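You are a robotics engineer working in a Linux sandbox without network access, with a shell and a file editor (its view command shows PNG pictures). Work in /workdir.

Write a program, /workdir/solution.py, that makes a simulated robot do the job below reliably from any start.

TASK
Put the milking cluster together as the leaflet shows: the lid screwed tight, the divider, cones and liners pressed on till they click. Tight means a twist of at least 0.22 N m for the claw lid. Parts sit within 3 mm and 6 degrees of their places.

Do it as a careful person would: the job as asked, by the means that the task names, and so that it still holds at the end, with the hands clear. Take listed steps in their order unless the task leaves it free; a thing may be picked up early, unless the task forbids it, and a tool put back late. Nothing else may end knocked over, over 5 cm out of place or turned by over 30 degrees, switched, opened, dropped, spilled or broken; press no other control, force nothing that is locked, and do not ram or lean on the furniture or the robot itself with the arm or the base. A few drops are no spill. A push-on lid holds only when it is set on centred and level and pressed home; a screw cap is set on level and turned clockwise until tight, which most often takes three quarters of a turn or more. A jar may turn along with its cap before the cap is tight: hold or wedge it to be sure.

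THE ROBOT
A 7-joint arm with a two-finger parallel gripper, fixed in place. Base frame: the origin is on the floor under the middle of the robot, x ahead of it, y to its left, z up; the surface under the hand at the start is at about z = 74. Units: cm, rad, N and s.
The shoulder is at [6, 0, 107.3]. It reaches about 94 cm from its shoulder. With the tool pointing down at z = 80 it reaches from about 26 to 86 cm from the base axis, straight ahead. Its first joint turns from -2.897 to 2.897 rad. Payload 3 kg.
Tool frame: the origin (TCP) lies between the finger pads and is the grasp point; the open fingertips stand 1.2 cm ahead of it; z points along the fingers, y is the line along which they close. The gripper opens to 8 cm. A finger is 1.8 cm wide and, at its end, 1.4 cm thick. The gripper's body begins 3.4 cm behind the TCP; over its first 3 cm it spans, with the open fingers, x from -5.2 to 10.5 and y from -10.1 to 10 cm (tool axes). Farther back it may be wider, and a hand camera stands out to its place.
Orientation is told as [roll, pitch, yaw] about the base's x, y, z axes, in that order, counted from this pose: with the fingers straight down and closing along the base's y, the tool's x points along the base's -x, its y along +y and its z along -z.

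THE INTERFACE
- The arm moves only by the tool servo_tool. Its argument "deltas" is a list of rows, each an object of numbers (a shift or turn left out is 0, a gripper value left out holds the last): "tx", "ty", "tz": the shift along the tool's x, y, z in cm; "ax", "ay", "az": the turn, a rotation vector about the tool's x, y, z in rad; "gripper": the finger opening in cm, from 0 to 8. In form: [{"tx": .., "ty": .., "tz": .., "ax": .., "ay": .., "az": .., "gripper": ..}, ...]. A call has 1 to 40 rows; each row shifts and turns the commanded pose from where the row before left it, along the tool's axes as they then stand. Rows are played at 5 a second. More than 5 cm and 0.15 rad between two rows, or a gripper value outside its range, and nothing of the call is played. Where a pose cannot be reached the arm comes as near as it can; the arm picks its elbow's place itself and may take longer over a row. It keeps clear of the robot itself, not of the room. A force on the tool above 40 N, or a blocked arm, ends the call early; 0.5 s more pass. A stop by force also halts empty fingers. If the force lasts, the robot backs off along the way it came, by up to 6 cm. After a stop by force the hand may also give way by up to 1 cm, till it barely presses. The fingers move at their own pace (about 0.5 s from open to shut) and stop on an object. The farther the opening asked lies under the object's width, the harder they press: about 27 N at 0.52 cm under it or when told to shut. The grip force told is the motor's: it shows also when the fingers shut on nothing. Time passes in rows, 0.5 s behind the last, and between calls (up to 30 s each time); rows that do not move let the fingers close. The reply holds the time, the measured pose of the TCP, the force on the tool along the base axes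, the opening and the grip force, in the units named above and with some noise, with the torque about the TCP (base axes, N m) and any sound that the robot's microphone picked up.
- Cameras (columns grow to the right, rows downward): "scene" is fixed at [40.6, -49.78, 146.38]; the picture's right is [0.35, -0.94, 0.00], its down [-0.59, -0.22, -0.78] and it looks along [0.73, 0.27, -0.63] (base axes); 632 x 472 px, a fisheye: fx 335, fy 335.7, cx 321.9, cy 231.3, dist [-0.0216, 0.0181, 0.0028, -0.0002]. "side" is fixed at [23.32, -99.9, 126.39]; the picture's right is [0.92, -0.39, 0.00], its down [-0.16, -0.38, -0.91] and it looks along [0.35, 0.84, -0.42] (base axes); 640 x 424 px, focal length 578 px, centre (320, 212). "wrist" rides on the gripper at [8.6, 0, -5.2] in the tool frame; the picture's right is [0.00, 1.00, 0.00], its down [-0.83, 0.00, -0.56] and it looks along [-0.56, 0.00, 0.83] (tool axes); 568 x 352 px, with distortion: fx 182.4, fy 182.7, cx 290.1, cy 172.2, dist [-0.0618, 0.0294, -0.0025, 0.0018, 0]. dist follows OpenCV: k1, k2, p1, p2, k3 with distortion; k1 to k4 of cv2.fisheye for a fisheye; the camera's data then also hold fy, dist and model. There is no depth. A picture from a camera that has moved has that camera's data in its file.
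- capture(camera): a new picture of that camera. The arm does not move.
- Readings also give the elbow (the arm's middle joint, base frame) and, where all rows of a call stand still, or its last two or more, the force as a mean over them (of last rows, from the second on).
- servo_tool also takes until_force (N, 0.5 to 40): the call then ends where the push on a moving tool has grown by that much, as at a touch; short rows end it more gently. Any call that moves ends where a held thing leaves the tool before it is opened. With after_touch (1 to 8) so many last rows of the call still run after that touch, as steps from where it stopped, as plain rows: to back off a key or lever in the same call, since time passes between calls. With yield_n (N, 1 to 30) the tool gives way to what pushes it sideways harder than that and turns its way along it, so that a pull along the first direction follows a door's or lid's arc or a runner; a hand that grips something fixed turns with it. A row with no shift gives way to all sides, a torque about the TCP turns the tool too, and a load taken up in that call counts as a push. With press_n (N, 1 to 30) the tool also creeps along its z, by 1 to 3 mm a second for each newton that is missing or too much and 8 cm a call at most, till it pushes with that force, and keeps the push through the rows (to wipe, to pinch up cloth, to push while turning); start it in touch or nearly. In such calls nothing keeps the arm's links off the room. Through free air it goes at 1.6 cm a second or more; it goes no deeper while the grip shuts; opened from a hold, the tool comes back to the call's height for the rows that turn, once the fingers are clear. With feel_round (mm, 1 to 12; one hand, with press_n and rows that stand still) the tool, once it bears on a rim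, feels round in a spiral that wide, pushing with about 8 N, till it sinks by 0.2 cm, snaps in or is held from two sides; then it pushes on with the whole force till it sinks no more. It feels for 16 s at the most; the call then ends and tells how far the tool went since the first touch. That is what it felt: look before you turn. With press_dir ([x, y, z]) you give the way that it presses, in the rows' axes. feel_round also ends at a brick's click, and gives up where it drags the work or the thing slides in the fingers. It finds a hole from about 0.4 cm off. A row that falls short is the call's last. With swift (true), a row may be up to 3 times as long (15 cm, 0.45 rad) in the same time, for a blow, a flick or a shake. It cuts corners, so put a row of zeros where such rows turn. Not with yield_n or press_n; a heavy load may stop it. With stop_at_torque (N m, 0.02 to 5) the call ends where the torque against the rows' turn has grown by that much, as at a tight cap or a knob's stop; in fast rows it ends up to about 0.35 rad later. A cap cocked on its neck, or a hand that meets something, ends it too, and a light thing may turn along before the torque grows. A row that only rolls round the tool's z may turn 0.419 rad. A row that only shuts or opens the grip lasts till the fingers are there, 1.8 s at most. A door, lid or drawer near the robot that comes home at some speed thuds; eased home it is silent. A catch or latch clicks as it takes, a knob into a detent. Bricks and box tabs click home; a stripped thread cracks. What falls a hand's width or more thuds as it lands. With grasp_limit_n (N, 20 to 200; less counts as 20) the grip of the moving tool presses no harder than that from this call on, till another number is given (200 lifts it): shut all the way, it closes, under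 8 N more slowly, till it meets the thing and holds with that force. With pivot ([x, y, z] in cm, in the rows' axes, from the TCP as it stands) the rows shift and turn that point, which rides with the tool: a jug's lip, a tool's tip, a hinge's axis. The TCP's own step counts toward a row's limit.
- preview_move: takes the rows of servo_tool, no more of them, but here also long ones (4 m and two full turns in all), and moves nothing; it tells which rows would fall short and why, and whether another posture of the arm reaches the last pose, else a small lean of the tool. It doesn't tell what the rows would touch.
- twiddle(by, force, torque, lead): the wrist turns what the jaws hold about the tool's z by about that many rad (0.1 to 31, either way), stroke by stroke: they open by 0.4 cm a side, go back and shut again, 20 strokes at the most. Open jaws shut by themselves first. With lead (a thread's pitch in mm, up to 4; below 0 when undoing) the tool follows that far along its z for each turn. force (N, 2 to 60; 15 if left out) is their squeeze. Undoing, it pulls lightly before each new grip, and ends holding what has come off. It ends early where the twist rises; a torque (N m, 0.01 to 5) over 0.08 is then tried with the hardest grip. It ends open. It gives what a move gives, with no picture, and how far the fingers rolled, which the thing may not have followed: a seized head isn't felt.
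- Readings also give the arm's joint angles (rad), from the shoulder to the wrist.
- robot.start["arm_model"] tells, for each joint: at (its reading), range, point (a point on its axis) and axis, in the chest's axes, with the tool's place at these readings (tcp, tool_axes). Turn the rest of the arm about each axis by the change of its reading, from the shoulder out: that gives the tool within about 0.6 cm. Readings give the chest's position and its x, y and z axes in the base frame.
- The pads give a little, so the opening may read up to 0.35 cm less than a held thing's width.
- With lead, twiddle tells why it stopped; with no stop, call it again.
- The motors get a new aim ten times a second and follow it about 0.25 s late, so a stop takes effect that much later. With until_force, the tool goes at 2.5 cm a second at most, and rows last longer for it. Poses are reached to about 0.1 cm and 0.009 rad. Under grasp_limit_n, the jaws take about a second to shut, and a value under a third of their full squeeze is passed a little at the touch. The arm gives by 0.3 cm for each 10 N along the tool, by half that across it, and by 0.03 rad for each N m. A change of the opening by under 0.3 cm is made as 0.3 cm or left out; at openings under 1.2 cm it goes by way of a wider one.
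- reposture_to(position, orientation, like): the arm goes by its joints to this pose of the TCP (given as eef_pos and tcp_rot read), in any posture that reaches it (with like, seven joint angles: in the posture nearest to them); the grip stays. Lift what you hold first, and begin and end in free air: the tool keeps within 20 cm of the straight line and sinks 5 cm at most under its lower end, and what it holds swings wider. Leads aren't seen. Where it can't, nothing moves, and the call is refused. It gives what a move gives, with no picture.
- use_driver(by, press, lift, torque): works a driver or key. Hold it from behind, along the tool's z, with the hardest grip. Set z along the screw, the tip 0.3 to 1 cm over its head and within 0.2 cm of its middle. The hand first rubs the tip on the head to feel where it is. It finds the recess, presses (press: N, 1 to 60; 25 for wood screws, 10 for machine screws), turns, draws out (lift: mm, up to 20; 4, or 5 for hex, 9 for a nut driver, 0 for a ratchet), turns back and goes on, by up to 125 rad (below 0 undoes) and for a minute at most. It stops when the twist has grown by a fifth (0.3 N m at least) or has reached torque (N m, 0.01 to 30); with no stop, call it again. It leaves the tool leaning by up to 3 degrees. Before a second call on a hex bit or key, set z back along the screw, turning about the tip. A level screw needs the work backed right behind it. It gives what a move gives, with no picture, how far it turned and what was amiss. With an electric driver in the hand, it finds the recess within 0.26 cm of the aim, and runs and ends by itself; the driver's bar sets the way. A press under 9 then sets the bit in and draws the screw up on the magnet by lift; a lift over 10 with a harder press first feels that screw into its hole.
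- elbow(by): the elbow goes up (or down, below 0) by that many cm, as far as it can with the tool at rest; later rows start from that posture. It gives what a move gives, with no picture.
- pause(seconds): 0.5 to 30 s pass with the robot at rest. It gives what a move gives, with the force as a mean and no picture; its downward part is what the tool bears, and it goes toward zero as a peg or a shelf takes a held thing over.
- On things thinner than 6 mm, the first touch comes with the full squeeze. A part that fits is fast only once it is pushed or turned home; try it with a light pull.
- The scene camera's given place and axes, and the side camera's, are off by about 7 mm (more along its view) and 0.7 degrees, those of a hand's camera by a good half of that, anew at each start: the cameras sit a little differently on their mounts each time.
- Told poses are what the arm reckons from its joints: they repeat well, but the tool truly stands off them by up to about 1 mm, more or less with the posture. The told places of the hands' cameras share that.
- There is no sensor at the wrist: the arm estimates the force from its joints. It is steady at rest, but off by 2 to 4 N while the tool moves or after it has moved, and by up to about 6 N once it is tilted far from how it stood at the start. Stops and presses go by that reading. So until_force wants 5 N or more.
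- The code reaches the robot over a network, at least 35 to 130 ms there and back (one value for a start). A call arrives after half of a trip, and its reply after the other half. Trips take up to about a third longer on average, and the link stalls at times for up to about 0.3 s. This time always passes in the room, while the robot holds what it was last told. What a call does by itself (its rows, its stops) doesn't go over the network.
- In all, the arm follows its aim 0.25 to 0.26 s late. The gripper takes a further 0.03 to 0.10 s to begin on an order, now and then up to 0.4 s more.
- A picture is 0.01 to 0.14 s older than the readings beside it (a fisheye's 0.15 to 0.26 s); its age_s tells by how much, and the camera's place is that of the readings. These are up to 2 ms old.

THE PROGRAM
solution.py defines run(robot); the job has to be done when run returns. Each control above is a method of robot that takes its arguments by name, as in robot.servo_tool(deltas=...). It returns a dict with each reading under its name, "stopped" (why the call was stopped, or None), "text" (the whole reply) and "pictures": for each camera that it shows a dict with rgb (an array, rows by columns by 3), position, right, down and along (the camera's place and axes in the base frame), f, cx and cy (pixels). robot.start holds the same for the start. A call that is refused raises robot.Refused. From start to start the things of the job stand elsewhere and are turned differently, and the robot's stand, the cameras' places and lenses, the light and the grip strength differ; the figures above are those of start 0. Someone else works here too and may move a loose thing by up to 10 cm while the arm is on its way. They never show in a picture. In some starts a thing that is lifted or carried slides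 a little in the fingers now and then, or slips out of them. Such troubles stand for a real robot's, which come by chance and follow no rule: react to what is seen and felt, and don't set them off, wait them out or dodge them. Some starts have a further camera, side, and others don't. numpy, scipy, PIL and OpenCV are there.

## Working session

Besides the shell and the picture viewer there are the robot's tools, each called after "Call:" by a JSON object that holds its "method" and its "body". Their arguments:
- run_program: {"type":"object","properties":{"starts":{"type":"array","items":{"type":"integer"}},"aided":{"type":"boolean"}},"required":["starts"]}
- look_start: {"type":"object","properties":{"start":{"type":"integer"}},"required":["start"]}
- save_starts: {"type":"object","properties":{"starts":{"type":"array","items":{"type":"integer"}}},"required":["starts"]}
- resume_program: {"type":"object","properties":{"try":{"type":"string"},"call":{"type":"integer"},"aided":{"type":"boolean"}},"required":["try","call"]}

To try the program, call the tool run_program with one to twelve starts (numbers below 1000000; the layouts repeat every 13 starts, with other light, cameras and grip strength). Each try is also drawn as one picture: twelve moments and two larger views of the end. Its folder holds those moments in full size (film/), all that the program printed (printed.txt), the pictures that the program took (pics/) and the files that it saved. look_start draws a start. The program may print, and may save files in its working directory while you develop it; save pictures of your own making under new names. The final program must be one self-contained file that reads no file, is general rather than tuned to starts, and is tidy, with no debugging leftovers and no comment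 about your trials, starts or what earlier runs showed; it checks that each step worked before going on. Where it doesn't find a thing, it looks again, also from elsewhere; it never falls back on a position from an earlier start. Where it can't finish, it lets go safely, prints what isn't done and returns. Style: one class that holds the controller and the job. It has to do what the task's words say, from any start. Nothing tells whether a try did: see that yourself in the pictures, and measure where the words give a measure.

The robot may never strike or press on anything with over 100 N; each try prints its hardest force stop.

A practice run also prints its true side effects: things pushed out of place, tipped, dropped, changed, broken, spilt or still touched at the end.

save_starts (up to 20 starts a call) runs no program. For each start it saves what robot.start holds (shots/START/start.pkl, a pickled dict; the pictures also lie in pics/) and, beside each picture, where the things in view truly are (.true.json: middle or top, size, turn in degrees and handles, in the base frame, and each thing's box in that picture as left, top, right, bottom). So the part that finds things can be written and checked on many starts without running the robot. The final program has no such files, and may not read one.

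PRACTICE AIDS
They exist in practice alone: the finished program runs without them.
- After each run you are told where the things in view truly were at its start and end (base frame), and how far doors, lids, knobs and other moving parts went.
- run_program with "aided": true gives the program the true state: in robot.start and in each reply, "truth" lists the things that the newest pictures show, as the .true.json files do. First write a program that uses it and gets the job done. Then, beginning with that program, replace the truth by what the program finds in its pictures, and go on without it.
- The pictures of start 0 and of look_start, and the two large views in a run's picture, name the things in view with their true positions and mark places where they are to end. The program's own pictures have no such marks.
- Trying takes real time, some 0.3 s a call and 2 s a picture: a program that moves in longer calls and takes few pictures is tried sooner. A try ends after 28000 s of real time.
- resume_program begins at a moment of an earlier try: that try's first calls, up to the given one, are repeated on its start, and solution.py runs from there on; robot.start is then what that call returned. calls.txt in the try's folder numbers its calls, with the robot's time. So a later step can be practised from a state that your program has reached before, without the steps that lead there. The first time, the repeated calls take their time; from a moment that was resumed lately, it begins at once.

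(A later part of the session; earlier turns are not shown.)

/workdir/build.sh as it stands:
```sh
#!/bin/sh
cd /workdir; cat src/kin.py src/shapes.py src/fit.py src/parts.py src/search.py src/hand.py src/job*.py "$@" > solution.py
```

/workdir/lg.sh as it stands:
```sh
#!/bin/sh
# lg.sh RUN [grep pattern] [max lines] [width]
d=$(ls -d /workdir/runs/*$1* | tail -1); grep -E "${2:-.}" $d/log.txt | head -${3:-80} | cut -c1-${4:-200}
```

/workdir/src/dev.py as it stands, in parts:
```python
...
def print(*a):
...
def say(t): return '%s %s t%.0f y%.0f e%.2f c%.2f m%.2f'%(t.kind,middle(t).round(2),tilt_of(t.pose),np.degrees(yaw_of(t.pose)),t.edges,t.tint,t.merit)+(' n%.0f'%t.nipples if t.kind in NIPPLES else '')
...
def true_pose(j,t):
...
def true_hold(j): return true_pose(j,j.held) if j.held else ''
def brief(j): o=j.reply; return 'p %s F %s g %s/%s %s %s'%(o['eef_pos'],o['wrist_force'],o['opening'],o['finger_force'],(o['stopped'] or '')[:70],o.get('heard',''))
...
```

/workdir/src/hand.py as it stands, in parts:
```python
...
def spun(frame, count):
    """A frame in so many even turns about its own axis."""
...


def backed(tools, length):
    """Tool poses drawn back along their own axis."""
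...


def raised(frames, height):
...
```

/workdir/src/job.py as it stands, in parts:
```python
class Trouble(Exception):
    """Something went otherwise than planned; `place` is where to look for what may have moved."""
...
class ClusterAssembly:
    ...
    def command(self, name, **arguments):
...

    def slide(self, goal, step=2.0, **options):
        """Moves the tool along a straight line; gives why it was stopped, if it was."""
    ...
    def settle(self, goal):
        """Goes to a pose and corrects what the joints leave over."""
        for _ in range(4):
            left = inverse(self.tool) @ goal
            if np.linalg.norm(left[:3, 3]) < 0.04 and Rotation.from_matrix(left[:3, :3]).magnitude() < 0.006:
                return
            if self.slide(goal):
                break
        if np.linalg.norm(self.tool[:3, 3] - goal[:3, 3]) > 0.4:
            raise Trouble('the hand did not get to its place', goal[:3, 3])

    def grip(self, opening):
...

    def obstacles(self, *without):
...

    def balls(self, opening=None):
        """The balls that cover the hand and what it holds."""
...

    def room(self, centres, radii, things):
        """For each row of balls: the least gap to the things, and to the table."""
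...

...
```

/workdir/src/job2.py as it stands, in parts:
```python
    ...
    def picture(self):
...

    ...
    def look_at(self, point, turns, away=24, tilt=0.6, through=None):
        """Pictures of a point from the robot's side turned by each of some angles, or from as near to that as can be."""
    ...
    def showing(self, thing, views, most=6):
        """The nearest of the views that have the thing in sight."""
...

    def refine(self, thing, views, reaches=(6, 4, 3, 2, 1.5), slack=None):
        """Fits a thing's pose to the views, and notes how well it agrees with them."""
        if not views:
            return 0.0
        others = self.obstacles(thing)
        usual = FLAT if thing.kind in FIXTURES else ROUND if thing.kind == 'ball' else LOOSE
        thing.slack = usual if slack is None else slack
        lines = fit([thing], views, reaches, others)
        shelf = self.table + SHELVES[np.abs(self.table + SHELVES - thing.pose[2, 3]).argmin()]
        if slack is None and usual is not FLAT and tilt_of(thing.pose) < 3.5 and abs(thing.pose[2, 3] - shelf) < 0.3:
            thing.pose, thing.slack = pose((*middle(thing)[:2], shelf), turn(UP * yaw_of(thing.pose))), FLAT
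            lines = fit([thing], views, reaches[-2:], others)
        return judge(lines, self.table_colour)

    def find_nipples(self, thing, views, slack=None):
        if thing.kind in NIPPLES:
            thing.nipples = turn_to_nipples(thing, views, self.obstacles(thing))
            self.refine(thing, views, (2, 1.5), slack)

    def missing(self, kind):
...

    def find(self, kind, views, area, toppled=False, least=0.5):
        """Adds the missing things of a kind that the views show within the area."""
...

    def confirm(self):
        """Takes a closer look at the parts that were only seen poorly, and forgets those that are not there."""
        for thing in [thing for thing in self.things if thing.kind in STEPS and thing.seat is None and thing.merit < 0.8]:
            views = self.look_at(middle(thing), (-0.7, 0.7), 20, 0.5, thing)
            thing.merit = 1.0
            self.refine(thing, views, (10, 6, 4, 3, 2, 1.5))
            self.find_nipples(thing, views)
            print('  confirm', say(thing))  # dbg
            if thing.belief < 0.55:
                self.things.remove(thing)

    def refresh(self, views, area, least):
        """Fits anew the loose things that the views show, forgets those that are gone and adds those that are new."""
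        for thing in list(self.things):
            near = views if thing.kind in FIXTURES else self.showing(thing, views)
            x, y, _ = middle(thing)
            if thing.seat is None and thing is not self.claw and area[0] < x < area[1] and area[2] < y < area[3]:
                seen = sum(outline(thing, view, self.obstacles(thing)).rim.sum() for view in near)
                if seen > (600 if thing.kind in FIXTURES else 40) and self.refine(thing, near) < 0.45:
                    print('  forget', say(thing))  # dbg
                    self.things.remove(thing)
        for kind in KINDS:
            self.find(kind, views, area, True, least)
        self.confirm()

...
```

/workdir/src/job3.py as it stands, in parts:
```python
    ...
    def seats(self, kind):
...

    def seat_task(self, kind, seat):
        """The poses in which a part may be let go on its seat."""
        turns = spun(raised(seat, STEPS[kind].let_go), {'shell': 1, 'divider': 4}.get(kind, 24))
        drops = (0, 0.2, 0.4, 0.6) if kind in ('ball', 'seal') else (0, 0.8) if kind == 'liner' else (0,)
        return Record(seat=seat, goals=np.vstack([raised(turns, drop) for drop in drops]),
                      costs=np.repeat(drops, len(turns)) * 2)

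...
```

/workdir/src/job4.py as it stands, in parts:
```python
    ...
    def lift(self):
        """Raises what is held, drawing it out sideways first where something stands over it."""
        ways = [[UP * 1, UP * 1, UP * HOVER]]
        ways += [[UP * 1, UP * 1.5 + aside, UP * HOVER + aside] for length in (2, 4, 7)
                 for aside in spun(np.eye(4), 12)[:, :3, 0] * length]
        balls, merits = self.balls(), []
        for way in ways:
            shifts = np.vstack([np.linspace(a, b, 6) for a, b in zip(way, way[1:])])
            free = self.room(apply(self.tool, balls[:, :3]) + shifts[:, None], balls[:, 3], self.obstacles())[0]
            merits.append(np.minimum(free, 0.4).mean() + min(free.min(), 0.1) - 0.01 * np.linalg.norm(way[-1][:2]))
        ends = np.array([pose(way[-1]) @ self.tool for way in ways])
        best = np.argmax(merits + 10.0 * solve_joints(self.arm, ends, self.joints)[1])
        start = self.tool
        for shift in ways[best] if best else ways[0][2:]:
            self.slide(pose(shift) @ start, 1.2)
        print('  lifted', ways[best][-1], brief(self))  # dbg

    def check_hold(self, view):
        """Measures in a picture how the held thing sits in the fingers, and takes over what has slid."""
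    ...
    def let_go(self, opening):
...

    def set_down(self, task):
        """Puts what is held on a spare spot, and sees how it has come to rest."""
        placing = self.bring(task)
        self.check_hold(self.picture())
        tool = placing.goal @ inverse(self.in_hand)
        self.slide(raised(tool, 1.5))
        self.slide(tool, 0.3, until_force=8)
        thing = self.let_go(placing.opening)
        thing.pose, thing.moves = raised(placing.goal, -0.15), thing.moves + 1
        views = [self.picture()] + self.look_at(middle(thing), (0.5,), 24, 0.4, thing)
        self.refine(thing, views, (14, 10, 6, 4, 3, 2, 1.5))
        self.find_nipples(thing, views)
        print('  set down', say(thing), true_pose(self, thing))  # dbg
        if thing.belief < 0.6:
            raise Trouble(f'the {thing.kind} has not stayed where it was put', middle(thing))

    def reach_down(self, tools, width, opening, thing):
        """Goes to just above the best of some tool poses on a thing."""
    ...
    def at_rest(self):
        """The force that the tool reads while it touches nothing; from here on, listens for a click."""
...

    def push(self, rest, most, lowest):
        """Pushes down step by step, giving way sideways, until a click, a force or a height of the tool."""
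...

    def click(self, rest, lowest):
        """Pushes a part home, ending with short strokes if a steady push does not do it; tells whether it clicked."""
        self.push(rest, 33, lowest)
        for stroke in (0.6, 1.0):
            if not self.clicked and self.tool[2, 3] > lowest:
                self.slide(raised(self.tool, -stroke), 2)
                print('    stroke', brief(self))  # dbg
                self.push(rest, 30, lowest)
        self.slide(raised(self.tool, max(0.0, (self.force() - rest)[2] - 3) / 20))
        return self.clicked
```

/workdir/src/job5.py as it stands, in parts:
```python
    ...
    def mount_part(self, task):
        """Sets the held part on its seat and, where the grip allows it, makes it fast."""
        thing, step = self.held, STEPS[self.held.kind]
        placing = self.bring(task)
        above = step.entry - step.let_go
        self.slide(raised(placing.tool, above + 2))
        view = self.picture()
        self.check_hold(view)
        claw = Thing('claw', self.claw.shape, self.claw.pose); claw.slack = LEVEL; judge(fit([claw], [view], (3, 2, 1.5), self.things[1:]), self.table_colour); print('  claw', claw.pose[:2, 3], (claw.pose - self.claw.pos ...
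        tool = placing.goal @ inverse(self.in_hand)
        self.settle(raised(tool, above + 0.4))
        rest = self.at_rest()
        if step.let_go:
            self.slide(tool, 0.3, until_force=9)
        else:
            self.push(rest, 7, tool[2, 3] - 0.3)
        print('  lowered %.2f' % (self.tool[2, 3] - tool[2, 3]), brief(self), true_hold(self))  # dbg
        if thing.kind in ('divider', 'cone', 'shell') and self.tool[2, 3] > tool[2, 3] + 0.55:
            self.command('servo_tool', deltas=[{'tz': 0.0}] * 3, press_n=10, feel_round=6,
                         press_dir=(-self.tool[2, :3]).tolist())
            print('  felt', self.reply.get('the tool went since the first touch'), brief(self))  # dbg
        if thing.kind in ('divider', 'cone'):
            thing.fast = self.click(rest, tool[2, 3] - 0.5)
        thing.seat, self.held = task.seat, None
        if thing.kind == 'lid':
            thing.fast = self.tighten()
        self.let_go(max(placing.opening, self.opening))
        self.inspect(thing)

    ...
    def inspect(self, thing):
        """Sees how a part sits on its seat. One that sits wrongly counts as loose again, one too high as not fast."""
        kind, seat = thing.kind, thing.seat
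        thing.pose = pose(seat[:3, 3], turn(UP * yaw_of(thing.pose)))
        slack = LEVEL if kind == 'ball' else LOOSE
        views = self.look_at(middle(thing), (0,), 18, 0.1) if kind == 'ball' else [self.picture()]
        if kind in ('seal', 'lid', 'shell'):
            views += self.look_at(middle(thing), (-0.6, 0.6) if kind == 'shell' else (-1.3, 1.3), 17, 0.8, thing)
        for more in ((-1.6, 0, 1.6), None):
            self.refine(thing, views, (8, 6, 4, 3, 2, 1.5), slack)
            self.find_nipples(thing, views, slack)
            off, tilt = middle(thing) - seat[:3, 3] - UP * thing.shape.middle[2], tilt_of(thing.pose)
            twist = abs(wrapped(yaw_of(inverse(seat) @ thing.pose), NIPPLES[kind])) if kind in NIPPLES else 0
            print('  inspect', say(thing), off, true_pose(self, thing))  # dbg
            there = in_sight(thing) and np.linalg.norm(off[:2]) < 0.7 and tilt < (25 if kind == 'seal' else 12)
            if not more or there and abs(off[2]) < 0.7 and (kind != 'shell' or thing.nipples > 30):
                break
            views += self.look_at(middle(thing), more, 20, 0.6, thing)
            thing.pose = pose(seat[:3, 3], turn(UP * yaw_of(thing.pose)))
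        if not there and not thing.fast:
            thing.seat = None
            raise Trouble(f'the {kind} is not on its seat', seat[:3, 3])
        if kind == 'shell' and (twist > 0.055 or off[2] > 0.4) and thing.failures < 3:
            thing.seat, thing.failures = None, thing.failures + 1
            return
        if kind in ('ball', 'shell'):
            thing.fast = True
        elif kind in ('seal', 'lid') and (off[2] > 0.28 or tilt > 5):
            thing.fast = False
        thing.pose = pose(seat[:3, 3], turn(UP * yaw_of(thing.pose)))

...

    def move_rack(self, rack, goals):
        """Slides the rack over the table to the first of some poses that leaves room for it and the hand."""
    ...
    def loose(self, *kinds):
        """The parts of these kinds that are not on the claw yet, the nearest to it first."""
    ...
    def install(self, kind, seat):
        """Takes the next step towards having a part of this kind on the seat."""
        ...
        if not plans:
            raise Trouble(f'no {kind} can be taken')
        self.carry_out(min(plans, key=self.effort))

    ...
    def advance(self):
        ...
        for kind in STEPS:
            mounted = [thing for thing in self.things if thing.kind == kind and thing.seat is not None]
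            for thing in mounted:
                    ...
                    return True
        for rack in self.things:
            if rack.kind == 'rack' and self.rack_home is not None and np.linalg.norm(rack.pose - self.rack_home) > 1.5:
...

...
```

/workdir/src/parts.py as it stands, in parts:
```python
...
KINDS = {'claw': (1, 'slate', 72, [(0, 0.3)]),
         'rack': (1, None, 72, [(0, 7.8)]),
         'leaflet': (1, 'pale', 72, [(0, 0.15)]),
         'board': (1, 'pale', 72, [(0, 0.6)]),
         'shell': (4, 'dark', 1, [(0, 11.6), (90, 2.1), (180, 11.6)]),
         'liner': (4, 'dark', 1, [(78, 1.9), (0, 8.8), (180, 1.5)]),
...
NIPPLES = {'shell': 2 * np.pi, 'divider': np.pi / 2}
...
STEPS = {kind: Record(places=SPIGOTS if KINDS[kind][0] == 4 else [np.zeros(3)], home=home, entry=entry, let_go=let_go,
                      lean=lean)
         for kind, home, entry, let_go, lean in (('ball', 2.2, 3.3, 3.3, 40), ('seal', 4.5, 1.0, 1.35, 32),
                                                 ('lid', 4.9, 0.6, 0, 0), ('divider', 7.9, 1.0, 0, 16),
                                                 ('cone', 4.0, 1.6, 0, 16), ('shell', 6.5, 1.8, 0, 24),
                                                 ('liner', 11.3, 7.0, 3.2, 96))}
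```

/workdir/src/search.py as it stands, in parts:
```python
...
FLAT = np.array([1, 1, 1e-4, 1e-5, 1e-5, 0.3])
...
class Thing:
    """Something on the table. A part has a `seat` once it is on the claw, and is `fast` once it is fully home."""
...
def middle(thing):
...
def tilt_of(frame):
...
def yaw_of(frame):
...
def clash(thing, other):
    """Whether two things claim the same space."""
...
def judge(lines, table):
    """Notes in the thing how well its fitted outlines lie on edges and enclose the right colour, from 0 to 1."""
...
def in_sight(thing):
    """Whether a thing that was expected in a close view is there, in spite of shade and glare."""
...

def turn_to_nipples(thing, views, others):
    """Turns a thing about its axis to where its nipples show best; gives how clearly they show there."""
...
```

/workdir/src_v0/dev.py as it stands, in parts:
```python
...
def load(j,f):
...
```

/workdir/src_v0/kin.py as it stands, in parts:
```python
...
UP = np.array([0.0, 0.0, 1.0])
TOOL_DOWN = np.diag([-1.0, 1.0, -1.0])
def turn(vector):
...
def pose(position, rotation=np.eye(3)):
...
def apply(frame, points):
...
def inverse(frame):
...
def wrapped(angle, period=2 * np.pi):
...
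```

View /workdir/v/a.png

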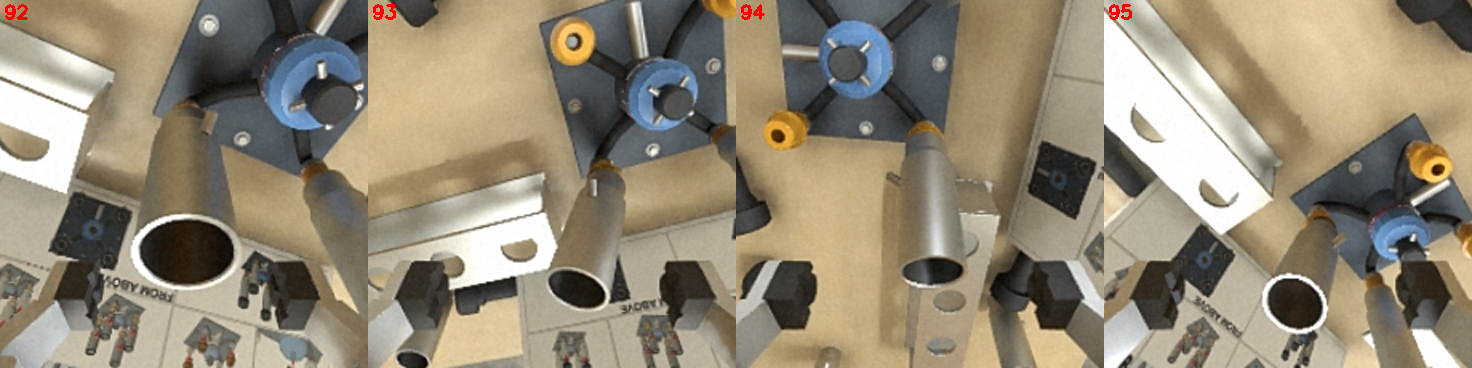

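```bash
cd /workdir && ./lg.sh 025_start1 '.' 2000 200 | grep -v push | sed -n '1,200p' | awk '$1>=300' | head -12; ls runs/025_start1/state* | tail -18 | head -5; cat off.py | head -30; sed -n 1,40p d5.py | cut -c1-200
```

```text
 306 c225 p36   inspect seal [67.05 -7.93 78.96] t4 y15 e0.70 c0.80 m1.46 [-0.05  0.02  0.26] | true-est [-0.05 -0.07 -0.26] tilt 0 yaw -165
 306 c225 p36 plan lid [92.09 21.52 76.  ] t0 y-0 e0.87 c0.89 m1.25 spare cost 7.0 w6.0 d0.8 lean-40 tilt40 []
 314 c231 p37   track lid [92.   21.42 76.  ] t0 y-0 e0.72 c0.99 m1.25 shift 0.14 turn 0.0 | true-est [-0.   -0.02 -0.  ] tilt 0 yaw -101
 320 c237 p38   track lid [92.   21.38 76.  ] t0 y-0 e0.70 c0.93 m1.25 shift 0.05 turn -0.0 | true-est [ 0.    0.02 -0.  ] tilt 0 yaw -101
 331 c247 p38   gripped p [91.49, 21.37, 75.73] F [1.8, 0.9, 1.7] g 5.8/27.2  
 335 c250 p38   lifted [0. 2. 8.] p [91.54, 23.36, 83.72] F [0.5, 1.7, -0.1] g 5.8/26.9  
 345 c256 p39   hold lid e0.33 [-0.09 -0.04 -0.16] across 0.19 [ 1.5 -2.4  1.4] | true-est [0.03 0.02 0.06] tilt 1 yaw -41
 359 c268 p41   set down lid [55.85 13.94 74.32] t6 y-120 e0.57 c0.92 m1.25 | true-est [-0.35 -0.34  1.68] tilt 0 yaw -42
 359 c268 p41 TROUBLE no lid can be taken None p [54.36, 12.26, 91.37] F [0.4, 0.3, -0.8] g 6.99/0.0  
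 361 c269 p41 TROUBLE no lid can be taken None p [54.36, 12.26, 91.37] F [0.5, 0.3, -0.9] g 7.98/0.0  
 362 c270 p41 TROUBLE no lid can be taken None p [54.36, 12.26, 91.37] F [0.3, 0.3, -0.7] g 7.98/0.0  
 363 c271 p41 TROUBLE no lid can be taken None p [54.36, 12.26, 91.37] F [0.4, 0.3, -0.8] g 7.98/0.1  
runs/025_start1/state0192.pkl
runs/025_start1/state0225.pkl
runs/025_start1/state0268.pkl
runs/025_start1/state0269.pkl
runs/025_start1/state0270.pkl
import json,glob,pickle,time,sys,os
for _f in ('kin','shapes','fit','parts','search'): exec(open(f'/workdir/src/{_f}.py').read())
np.set_printoptions(precision=2,suppress=True,linewidth=170)
CAM_IN_TOOL=pose([8.6,0,-5.2],Rotation.from_matrix(np.array([[0,1,0],[-.8265,0,-.563],[-.563,0,.8265]]).T).as_matrix())
def pic(path):
    p=json.load(open(path.replace('.png','.json'))); p['rgb']=cv2.imread(path)[:,:,::-1].copy(); return p
def loadv(path,opening=8):
    p=pic(path); ax=Rotation.from_matrix(np.array([p['right'],p['down'],p['along']]).T).as_matrix()
    v=make_view(p,pose(p['position'],ax)@inverse(CAM_IN_TOOL),opening); v.name=path; return v
def views_of(run,first=1): return [loadv(f) for f in sorted(glob.glob(f'/workdir/runs/{run}/pics/*wrist.png'))[first:]]
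def truth(s): 
    out={}
    for c in ('scene','side','wrist'):
        for t in json.load(open(f'/workdir/shots/{s}/pics/000_{c}.true.json'))['things']: out[tuple(t['centre'])]=t
    return list(out.values())
def draw(view,things,k=3,size=None,centre=None,others=(),gamma=.75):
    im=((view.rgb[:,:,::-1]/255)**gamma*255).astype(np.uint8)
    if size:
        c=project(view,centre); x0,y0=(c-size/2).round().astype(int)
        im=cv2.warpAffine(im,np.array([[1.,0,-x0],[0,1,-y0]]),(size,size))
    else: x0=y0=0
    im=cv2.resize(im,None,fx=k,fy=k,interpolation=cv2.INTER_CUBIC)
    for t in things:
        l=outline(t,view,[o for o in (*things,*others) if o is not t])
        for p,r in zip(l.pixels,l.rim):
            q=((p-(x0,y0)+.5)*k-.5)
            cv2.circle(im,(int(q[0]*16),int(q[1]*16)),16 if k>1.4 else 8,(0,0,255) if r else (0,255,0),-1,cv2.LINE_AA,4)
    return im
def tile(ims,cols,out='/workdir/v/a.png'):
    h=max(i.shape[0] for i in ims); w=max(i.shape[1] for i in ims)
exec(open('dv.py').read())
exec(open('src/dev.py').read().replace("_log=open('log.txt','a')","_log=sys.stdout"))
def old(j,s):
    T,j.mount,j.table_colour,_=pickle.load(open(f'v/world{s}.pkl','rb')); j.things=[Thing(t['kind'],j.shapes[t['kind']],t['pose']) for t in T]; j.claw=j.things[0]; j.rack_home=None
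    P=np.vstack([apply(t.pose,t.shape.points) for t in j.things]); j.extent=np.array([P[:,0].min()+3,P[:,0].max()-3,P[:,1].min()+5,P[:,1].max()-5])
class Dry(ClusterAssembly):
    def note(s,r):
        if 'arm_model' in r: ClusterAssembly.note(s,r)
    def go(s,T,q=None):
        s.tool=T; 
        if q is None:
            q,ok=solve_joints(s.arm,T[None],s.joints); q=q[0]
            if not ok[0]: s.ev.append('!IK')
        s.joints=q
        if s.held: s.held.pose=s.tool@s.in_hand
    def slide(s,goal,step=2,**k): s.go(goal)
    def hop(s,q,tool=None,h=0): s.go(forward(s.arm,q)[0,7] if tool is None else tool,q)
    def grip(s,o): s.opening=o if o else 7 if s.w is None else s.w
    def pick(s,t,g): s.w=g.width; s.cur=t,g; ClusterAssembly.pick(s,t,g); s.w=None
    def track(s,t): return np.eye(4)
    def picture(s): return None
    def look_at(s,*a): return []
    def command(s,n,**k): return dict(text='rose to the torque')
    def check_hold(s,v): return 1
    def refine(s,t,*a): t.belief=1; return 1
    def find_nipples(s,*a): pass
    def search(s,*a): pass
    def click(s,*a): return True
    def inspect(s,t): t.pose=t.seat; t.fast=True
    def push(s,*a): s.go(raised(s.tool,-.3))
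    def set_down(s,task): t,g=s.cur; s.ev.append('%s>(%s)%s'%(t.kind,'%.0f,%.0f'%tuple(middle(t)[:2]),'R'*g.rough)); ClusterAssembly.set_down(s,task); s.ev[-1]+='(%.0f,%.0f)'%tuple(middle(t)[:2])
    def mount_part(s,task): t,g=s.cur; s.ev.append(t.kind[:2]+(':%.1f'%g.cost if g.cost>2 else '')); ClusterAssembly.mount_part(s,task)
    def move_rack(s,r,G): p=r.pose; ClusterAssembly.move_rack(s,r,G); s.ev.append('RACK%s'%(r.pose-p)[:2,3].round())
    def recover(s,t): s.ev.append('TROUBLE '+str(t)); ClusterAssembly.recover(s,t)
if __name__=='__main__':
  pr=__builtins__.print
  if not os.environ.get('V'): print=lambda *a:None
  for s in map(int,sys.argv[1:]):
    j=Dry(Record(start=pickle.load(open(f'/workdir/shots/{s}/start.pkl','rb')),Refused=KeyError)); old(j,s); j.ev=[]; j.w=None; t0=time.time(); j.run(); pr('==',s,'t%.0f'%(time.time()-t0),' '.join(j.e
```

```bash
cd /workdir && ./lg.sh 025_start4 'TROUBLE|SLID|HEARD|hold|claw|END' 60 170
```

```text
  51 c46 p14   found claw [66.69  6.67 76.8 ] t0 y-0 e0.41 c0.41 m0.67
  92 c69 p18 surveyed claw [66.87  6.91 76.8 ] t0 y-0 e0.41 c0.41 m0.67 [ 0.49  0.53 -0.65  0.01 -0.01 -0.  ] [ 50.91 101.94 -36.83  50.1 ]
 144 c96 p21   hold liner e0.36 [-0.    0.09  0.06] across 0.09 [-0.1  0.7  0.3] | true-est [ 0.18  0.19 -0.02] tilt 79 yaw 90
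 192 c127 p26   hold ball e0.75 [-0.26 -0.    0.07] across 0.10 [ 0. -0. -0.] | true-est [0.11 0.08 0.09] tilt 0 yaw 124
 192 c127 p26   claw [66.92  6.94] [0.06 0.03] e0.45
 243 c167 p30   hold seal e0.83 [-0.12  0.    0.14] across 0.06 [ 0.7 -0.8 -0.1] | true-est [-0.02  0.06  0.01] tilt 0 yaw -62
 243 c167 p30   claw [66.84  6.87] [-0.03 -0.03] e0.33
 349 c254 p39   hold lid e0.53 [-0.01  0.05  0.02] across 0.05 [-0.4 -0.8 -0. ] | true-est [ 0.09  0.11 -0.05] tilt 0 yaw 16
 349 c254 p39   claw [66.86  6.85] [-0.01 -0.06] e0.51
 441 c299 p45   hold divider e0.71 [-0.4   0.04  0.24] across 0.09 [-0.6 -3.2  0.9] | true-est [-0.02  0.28 -0.04] tilt 0 yaw -90
 441 c299 p45   claw [66.84  6.9 ] [-0.02 -0.01] e0.48
 493 c345 p49   hold cone e0.73 [-0.03  0.01  0.13] across 0.07 [0.5 1.5 0. ] | true-est [ 0.1   0.15 -0.03] tilt 0 yaw -151
 493 c345 p49   claw [66.85  6.85] [-0.02 -0.06] e0.40
 550 c396 p53   hold cone e0.71 [ 0.02 -0.    0.1 ] across 0.08 [0.4 1.2 0. ] | true-est [0.06 0.13 0.  ] tilt 0 yaw -135
 550 c396 p53   claw [66.87  6.88] [ 0.01 -0.03] e0.40
 601 c440 p57   hold cone e0.59 [-0.02 -0.01  0.15] across 0.09 [ 1.  2. -0.] | true-est [0.03 0.1  0.  ] tilt 0 yaw -156
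 601 c440 p57   claw [66.91  6.88] [ 0.04 -0.02] e0.33
 653 c483 p61   hold cone e0.78 [-0.09 -0.03  0.21] across 0.09 [1.3 1.1 0.2] | true-est [0.09 0.05 0.01] tilt 1 yaw -64
 653 c483 p61   claw [66.82  6.88] [-0.05 -0.03] e0.30
 705 c528 p65   hold shell e0.65 [-0.1  -0.03 -0.02] across 0.10 [ 0.3 -0.9 -1. ] | true-est [0.09 0.1  0.03] tilt 1 yaw -88
 705 c528 p65   claw [66.84  6.9 ] [-0.03 -0.01] e0.30
 771 c582 p71   hold shell e0.72 [ 0.03 -0.09  0.07] across 0.11 [ 0.7 -0.3  0.3] | true-est [ 0.07  0.07 -0.04] tilt 1 yaw -91
 771 c582 p71   claw [66.89  6.93] [0.02 0.02] e0.40
 859 c653 p80   hold shell e0.72 [-0.06  0.02  0.07] across 0.03 [ 0.2 -0.6  0.4] | true-est [0.03 0.13 0.02] tilt 1 yaw -90
 859 c653 p80   claw [66.86  6.98] [-0.    0.07] e0.39
 932 c712 p86   hold shell e0.83 [-0.13 -0.   -0.02] across 0.12 [ 0.2 -1.   0. ] | true-est [ 0.07  0.02 -0.03] tilt 1 yaw -88
 932 c712 p86   claw [66.91  6.91] [0.04 0.  ] e0.39
1014 c782 p95   hold shell e0.73 [ 1.58 -0.09  0.19] across 1.42 [0.8 9.3 0.2] | true-est [-0.33 -0.5   0.01] tilt 9 yaw -85
1014 c782 p95   SLID
1014 c782 p95   claw [66.9   6.91] [0.03 0.  ] e0.39
1095 c849 p104   hold shell e0.77 [ 2.25 -0.04  0.07] across 1.93 [ 0.4 12.5  0.1] | true-est [-0.45 -0.65  0.1 ] tilt 13 yaw -84
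1095 c849 p104   SLID
1095 c849 p104   claw [66.87  6.89] [ 0.01 -0.01] e0.37
1181 c921 p113   hold shell e0.51 [ 0.94  0.1  -0.34] across 0.76 [-1.   3.8  0.2] | true-est [-0.18 -0.08 -0.4 ] tilt 5 yaw -85
1181 c921 p113   SLID
1181 c921 p113   claw [66.9   6.91] [ 0.03 -0.  ] e0.41
1283 c990 p122   hold liner e0.86 [ 0.17 -0.    0.28] across 0.25 [ 0.2  0.5 -0.1] | true-est [ 0.06  0.08 -0.29] tilt 1 yaw -45
1283 c990 p122   SLID
1283 c990 p122   claw [66.85  6.9 ] [-0.02 -0.  ] e0.03
1354 c1047 p127   hold liner e0.77 [ 0.16  0.09 -0.02] across 0.18 [-0.1  0.3  0.3] | true-est [ 0.02  0.14 -0.14] tilt 1 yaw -88
1354 c1047 p127   claw [66.87  6.91] [0. 0.] e0.00
1447 c1122 p135   hold liner e0.76 [ 0.04 -0.   -0.29] across 0.03 [ 0.  3. -0.] | true-est [ 0.18  0.13 -0.  ] tilt 1 yaw 142
1447 c1122 p135   claw [66.87  6.91] [0. 0.] e0.00
1571 c1209 p143   hold liner e0.48 [ 0.04  0.09 -0.12] across 0.13 [ 0.2  0.1 -0.9] | true-est [-0.02  0.09  0.05] tilt 79 yaw 37
1612 c1242 p148   hold liner e0.78 [0.21 0.08 0.01] across 0.22 [-0.1 -0.   0.1] | true-est [ 0.01  0.02 -0.24] tilt 1 yaw -90
1612 c1242 p148   SLID
1612 c1242 p148   claw [66.87  6.91] [0. 0.] e0.00
1814 c1392 p165 END 0 1814.8
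```

```bash
cd /workdir && cat > ed.py <<'E'
import sys
def rep(f,a,b):
    f='/workdir/src/'+f+'.py'; s=open(f).read()
    assert s.count(a)==1,(f,s.count(a),a[:60]); open(f,'w').write(s.replace(a,b))
def cut(f,start,end,b):
    f='/workdir/src/'+f+'.py'; s=open(f).read()
    assert s.count(start)==1,(f,s.count(start),start[:60]); i=s.index(start); k=s.index(end,i) if end else len(s); open(f,'w').write(s[:i]+b+s[k:])
E
cat > p1.py <<'E'
from ed import *
rep('job',"            if self.slide(goal):\n                break","            if self.slide(goal, until_force=15):\n                break")
rep('job2',"        return judge(lines, self.table_colour)\n","""        judge(lines, self.table_colour)
        if apply(thing.pose, thing.shape.points)[:, 2].min() < self.table - 0.6:
            thing.belief = thing.edges = 0.0
        return thing.belief
""")
rep('job2',"    def confirm(self):",'''    def find_on_seats(self, views):
        """Adds missing parts that have fallen onto a seat of theirs."""
        leans = [np.zeros(3), *spun(np.eye(4), 6)[:, :3, 0] * 0.28]
        for kind in STEPS:
            for seat in self.free_seats(kind) if self.missing(kind) else ():
                tried = [Thing(kind, self.shapes[kind], raised(seat, 0.5) @ pose(0, turn(lean))) for lean in leans]
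                thing = max(tried, key=lambda thing: self.refine(thing, self.showing(thing, views), (8, 6, 4, 3, 2, 1.5)))
                print('  on seat?', say(thing))  # dbg
                if self.missing(kind) and thing.belief > 0.62 and not any(clash(thing, other) for other in self.things):
                    self.find_nipples(thing, self.showing(thing, views))
                    thing.merit = 1.0
                    thing.seat = seat if sits_on(thing, seat) else None
                    self.things.append(thing)
            if self.free_seats(kind):
                return

    def confirm(self):''')
rep('job2',"""        for kind in KINDS:
            self.find(kind, views, area, True, least)
""","""        self.find_on_seats(views)
        for kind in KINDS:
            self.find(kind, views, area, True, least)
""")
rep('job3',"    def seat_task(self",'''    def free_seats(self, kind):
        taken = [thing.seat for thing in self.things if thing.kind == kind and thing.seat is not None]
        return [seat for seat in self.seats(kind) if not any(np.allclose(seat, other) for other in taken)]

    def seat_task(self''')
rep('search',"def turn_to_nipples(",'''def sits_on(thing, seat):
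    """Whether a part is over its seat and about level, however high."""
    return np.linalg.norm((middle(thing) - seat[:3, 3])[:2]) < 0.7 and tilt_of(thing.pose) < (25 if thing.kind == 'seal' else 12)


def twist_of(thing):
    """By how much a part with nipples is turned from how it should sit."""
    return wrapped(yaw_of(inverse(thing.seat) @ thing.pose), NIPPLES[thing.kind])


def turn_to_nipples(''')
cut('job4',"        balls, merits = self.balls(), []","        ends = ","""        balls, merits = self.balls(), []
        for way in ways:
            shifts = np.vstack([np.linspace(a, b, 6) for a, b in zip(way, way[1:])])
            free = self.room(apply(self.tool, balls[:, :3]) + shifts[:, None], balls[:, 3], self.obstacles())[0]
            if not merits and free.min() > min(free[0], 0.5) - 0.15:
                free[:] = 0.4
            merits.append(np.minimum(free, 0.4).mean() + min(free.min(), 0.1) - 0.01 * np.linalg.norm(way[-1][:2]))
""")
cut('job4',"        thing.pose, thing.moves = raised(placing.goal, -0.15), thing.moves + 1","        self.find_nipples(thing, views)","""        thing.pose, thing.moves = raised(placing.goal, -0.15), thing.moves + 1
        views = [self.picture()] + self.look_at(middle(thing), (0.5,), 24, 0.4, thing)
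        if self.refine(thing, views, (5, 3, 2, 1.5), FLAT) < 0.7:
            thing.pose = raised(placing.goal, -0.15)
            self.refine(thing, views, (14, 10, 6, 4, 3, 2, 1.5))
""")
rep('job4',"    def click(self",'''    def lower(self, rest, tool):
        """Lowers a gripped part into its mate, feeling round for the way in if it lands on the rim."""
        self.push(rest, 7, tool[2, 3] - 0.3)
        print('  lowered %.2f' % (self.tool[2, 3] - tool[2, 3]), brief(self), true_hold(self))  # dbg
        if self.tool[2, 3] > tool[2, 3] + 0.55:
            self.command('servo_tool', deltas=[{'tz': 0.0}] * 3, press_n=10, feel_round=6,
                         press_dir=(-self.tool[2, :3]).tolist())
            print('  felt', self.reply.get('the tool went since the first touch'), brief(self))  # dbg

    def click(self''')
cut('job5',"        self.slide(raised(placing.tool, above + 2))","        if thing.kind in ('divider', 'cone'):","""        self.settle(raised(placing.tool, above + 2))
        self.check_hold(self.picture())
        tool = placing.goal @ inverse(self.in_hand)
        self.settle(raised(tool, above + 0.4))
        rest = self.at_rest()
        if step.let_go:
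            self.slide(tool, 0.3, until_force=9)
            print('  lowered %.2f' % (self.tool[2, 3] - tool[2, 3]), brief(self), true_hold(self))  # dbg
        elif thing.kind == 'lid':
            self.push(rest, 7, tool[2, 3] - 0.3)
            print('  lowered %.2f' % (self.tool[2, 3] - tool[2, 3]), brief(self), true_hold(self))  # dbg
        else:
            self.lower(rest, tool)
""")
cut('job5',"            twist = abs(wrapped(","            if not more or","""            print('  inspect', say(thing), off, true_pose(self, thing))  # dbg
            there = in_sight(thing) and sits_on(thing, seat)
""")
cut('job5',"        if kind == 'shell' and (twist","        elif kind in ('seal', 'lid')","""        if kind in ('ball', 'shell'):
            thing.fast = kind == 'ball' or abs(twist_of(thing)) < 0.055 and off[2] < 0.4
""")
rep('job5','''        """Sees how a part sits on its seat. One that sits wrongly counts as loose again, one too high as not fast."""''','''        """Sees how a part sits. One that is off its seat counts as loose again, one too high or twisted as not fast."""''')
rep('job5',"    def move_rack(self",'''    def turn_shell(self, shell):
        """Turns a shell where it stands, until its nipple points the right way, and lets it sink fully onto its cone."""
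        half = pose(0, turn(UP * twist_of(shell) / 2))
        tool = self.reach_down(spun(raised(shell.seat, 10.3), 24) @ pose(0, TOOL_DOWN), 4.28, 6.3, shell)
        self.settle(backed(tool @ inverse(half), 3))
        self.settle(tool @ inverse(half))
        rest = self.at_rest()
        self.grip(0)
        self.settle(tool @ half)
        self.lower(rest, tool)
        self.let_go(6.3)
        shell.pose = shell.seat
        self.inspect(shell)

    def move_rack(self''')
rep('job5',"            raise Trouble(f'no {kind} can be taken')","            raise Trouble(f'no {kind} can be taken', middle(self.loose(kind)[0]))")
cut('job5',"            mounted = [thing for","        for rack in self.things:","""            for thing in self.things:
                if thing.kind == kind and thing.seat is not None and not thing.fast and thing.presses < 3:
                    thing.presses += 1
                    {'ball': self.inspect, 'lid': self.screw_again, 'shell': self.turn_shell}.get(kind, self.press_on)(thing)
                    return True
            for seat in self.free_seats(kind):
                if not self.loose(kind):
                    raise Trouble(f'a {kind} is nowhere to be seen', middle(self.claw))
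                self.install(kind, seat)
                return True
""")
E
python3 p1.py && ./build.sh src/dev.py && grep -n "def wrapped" -A4 src/*.py | cut -c1-160; cat > mv.py <<'E'
# true movements of things between pictures while not held
import sys,glob,pickle,numpy as np
for r in sorted(glob.glob('/workdir/runs/*'+sys.argv[1]+'*')):
    try: f=open(r+'/shots.pkl','rb')
    except Exception: continue
    S=[]
    while True:
        try: S.append(pickle.load(f))
        except EOFError: break
    known=[]; recent={}
    for s in S:
        T=s['truth'] or []
        if s['held']: recent[s['held']]=s['p']
        for q in T:
            c=np.array(q['centre']); k=q['name'].split()[-1]
            if not any(n==k and np.linalg.norm(c-p)<0.8 for n,p in known):
                if s['p']>20 and s['p']-recent.get(k,-9)>4: print(r[-14:],'p',s['p'],k,c.round(1),'t',round(q['tilt']))
                known.append((k,c))
E
python3 mv.py 025_start | head -20
```

```text
src/kin.py:33:def wrapped(angle, period=2 * np.pi):
src/kin.py-34-    return (angle + period / 2) % period - period / 2
src/kin.py-35-
src/kin.py-36-
src/kin.py-37-def forward(arm, joints):
uns/025_start0 p 63 cone [83.8 15.9 75.7] t 75
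uns/025_start0 p 93 shell [ 73.2 -16.6  87.5] t 20
```

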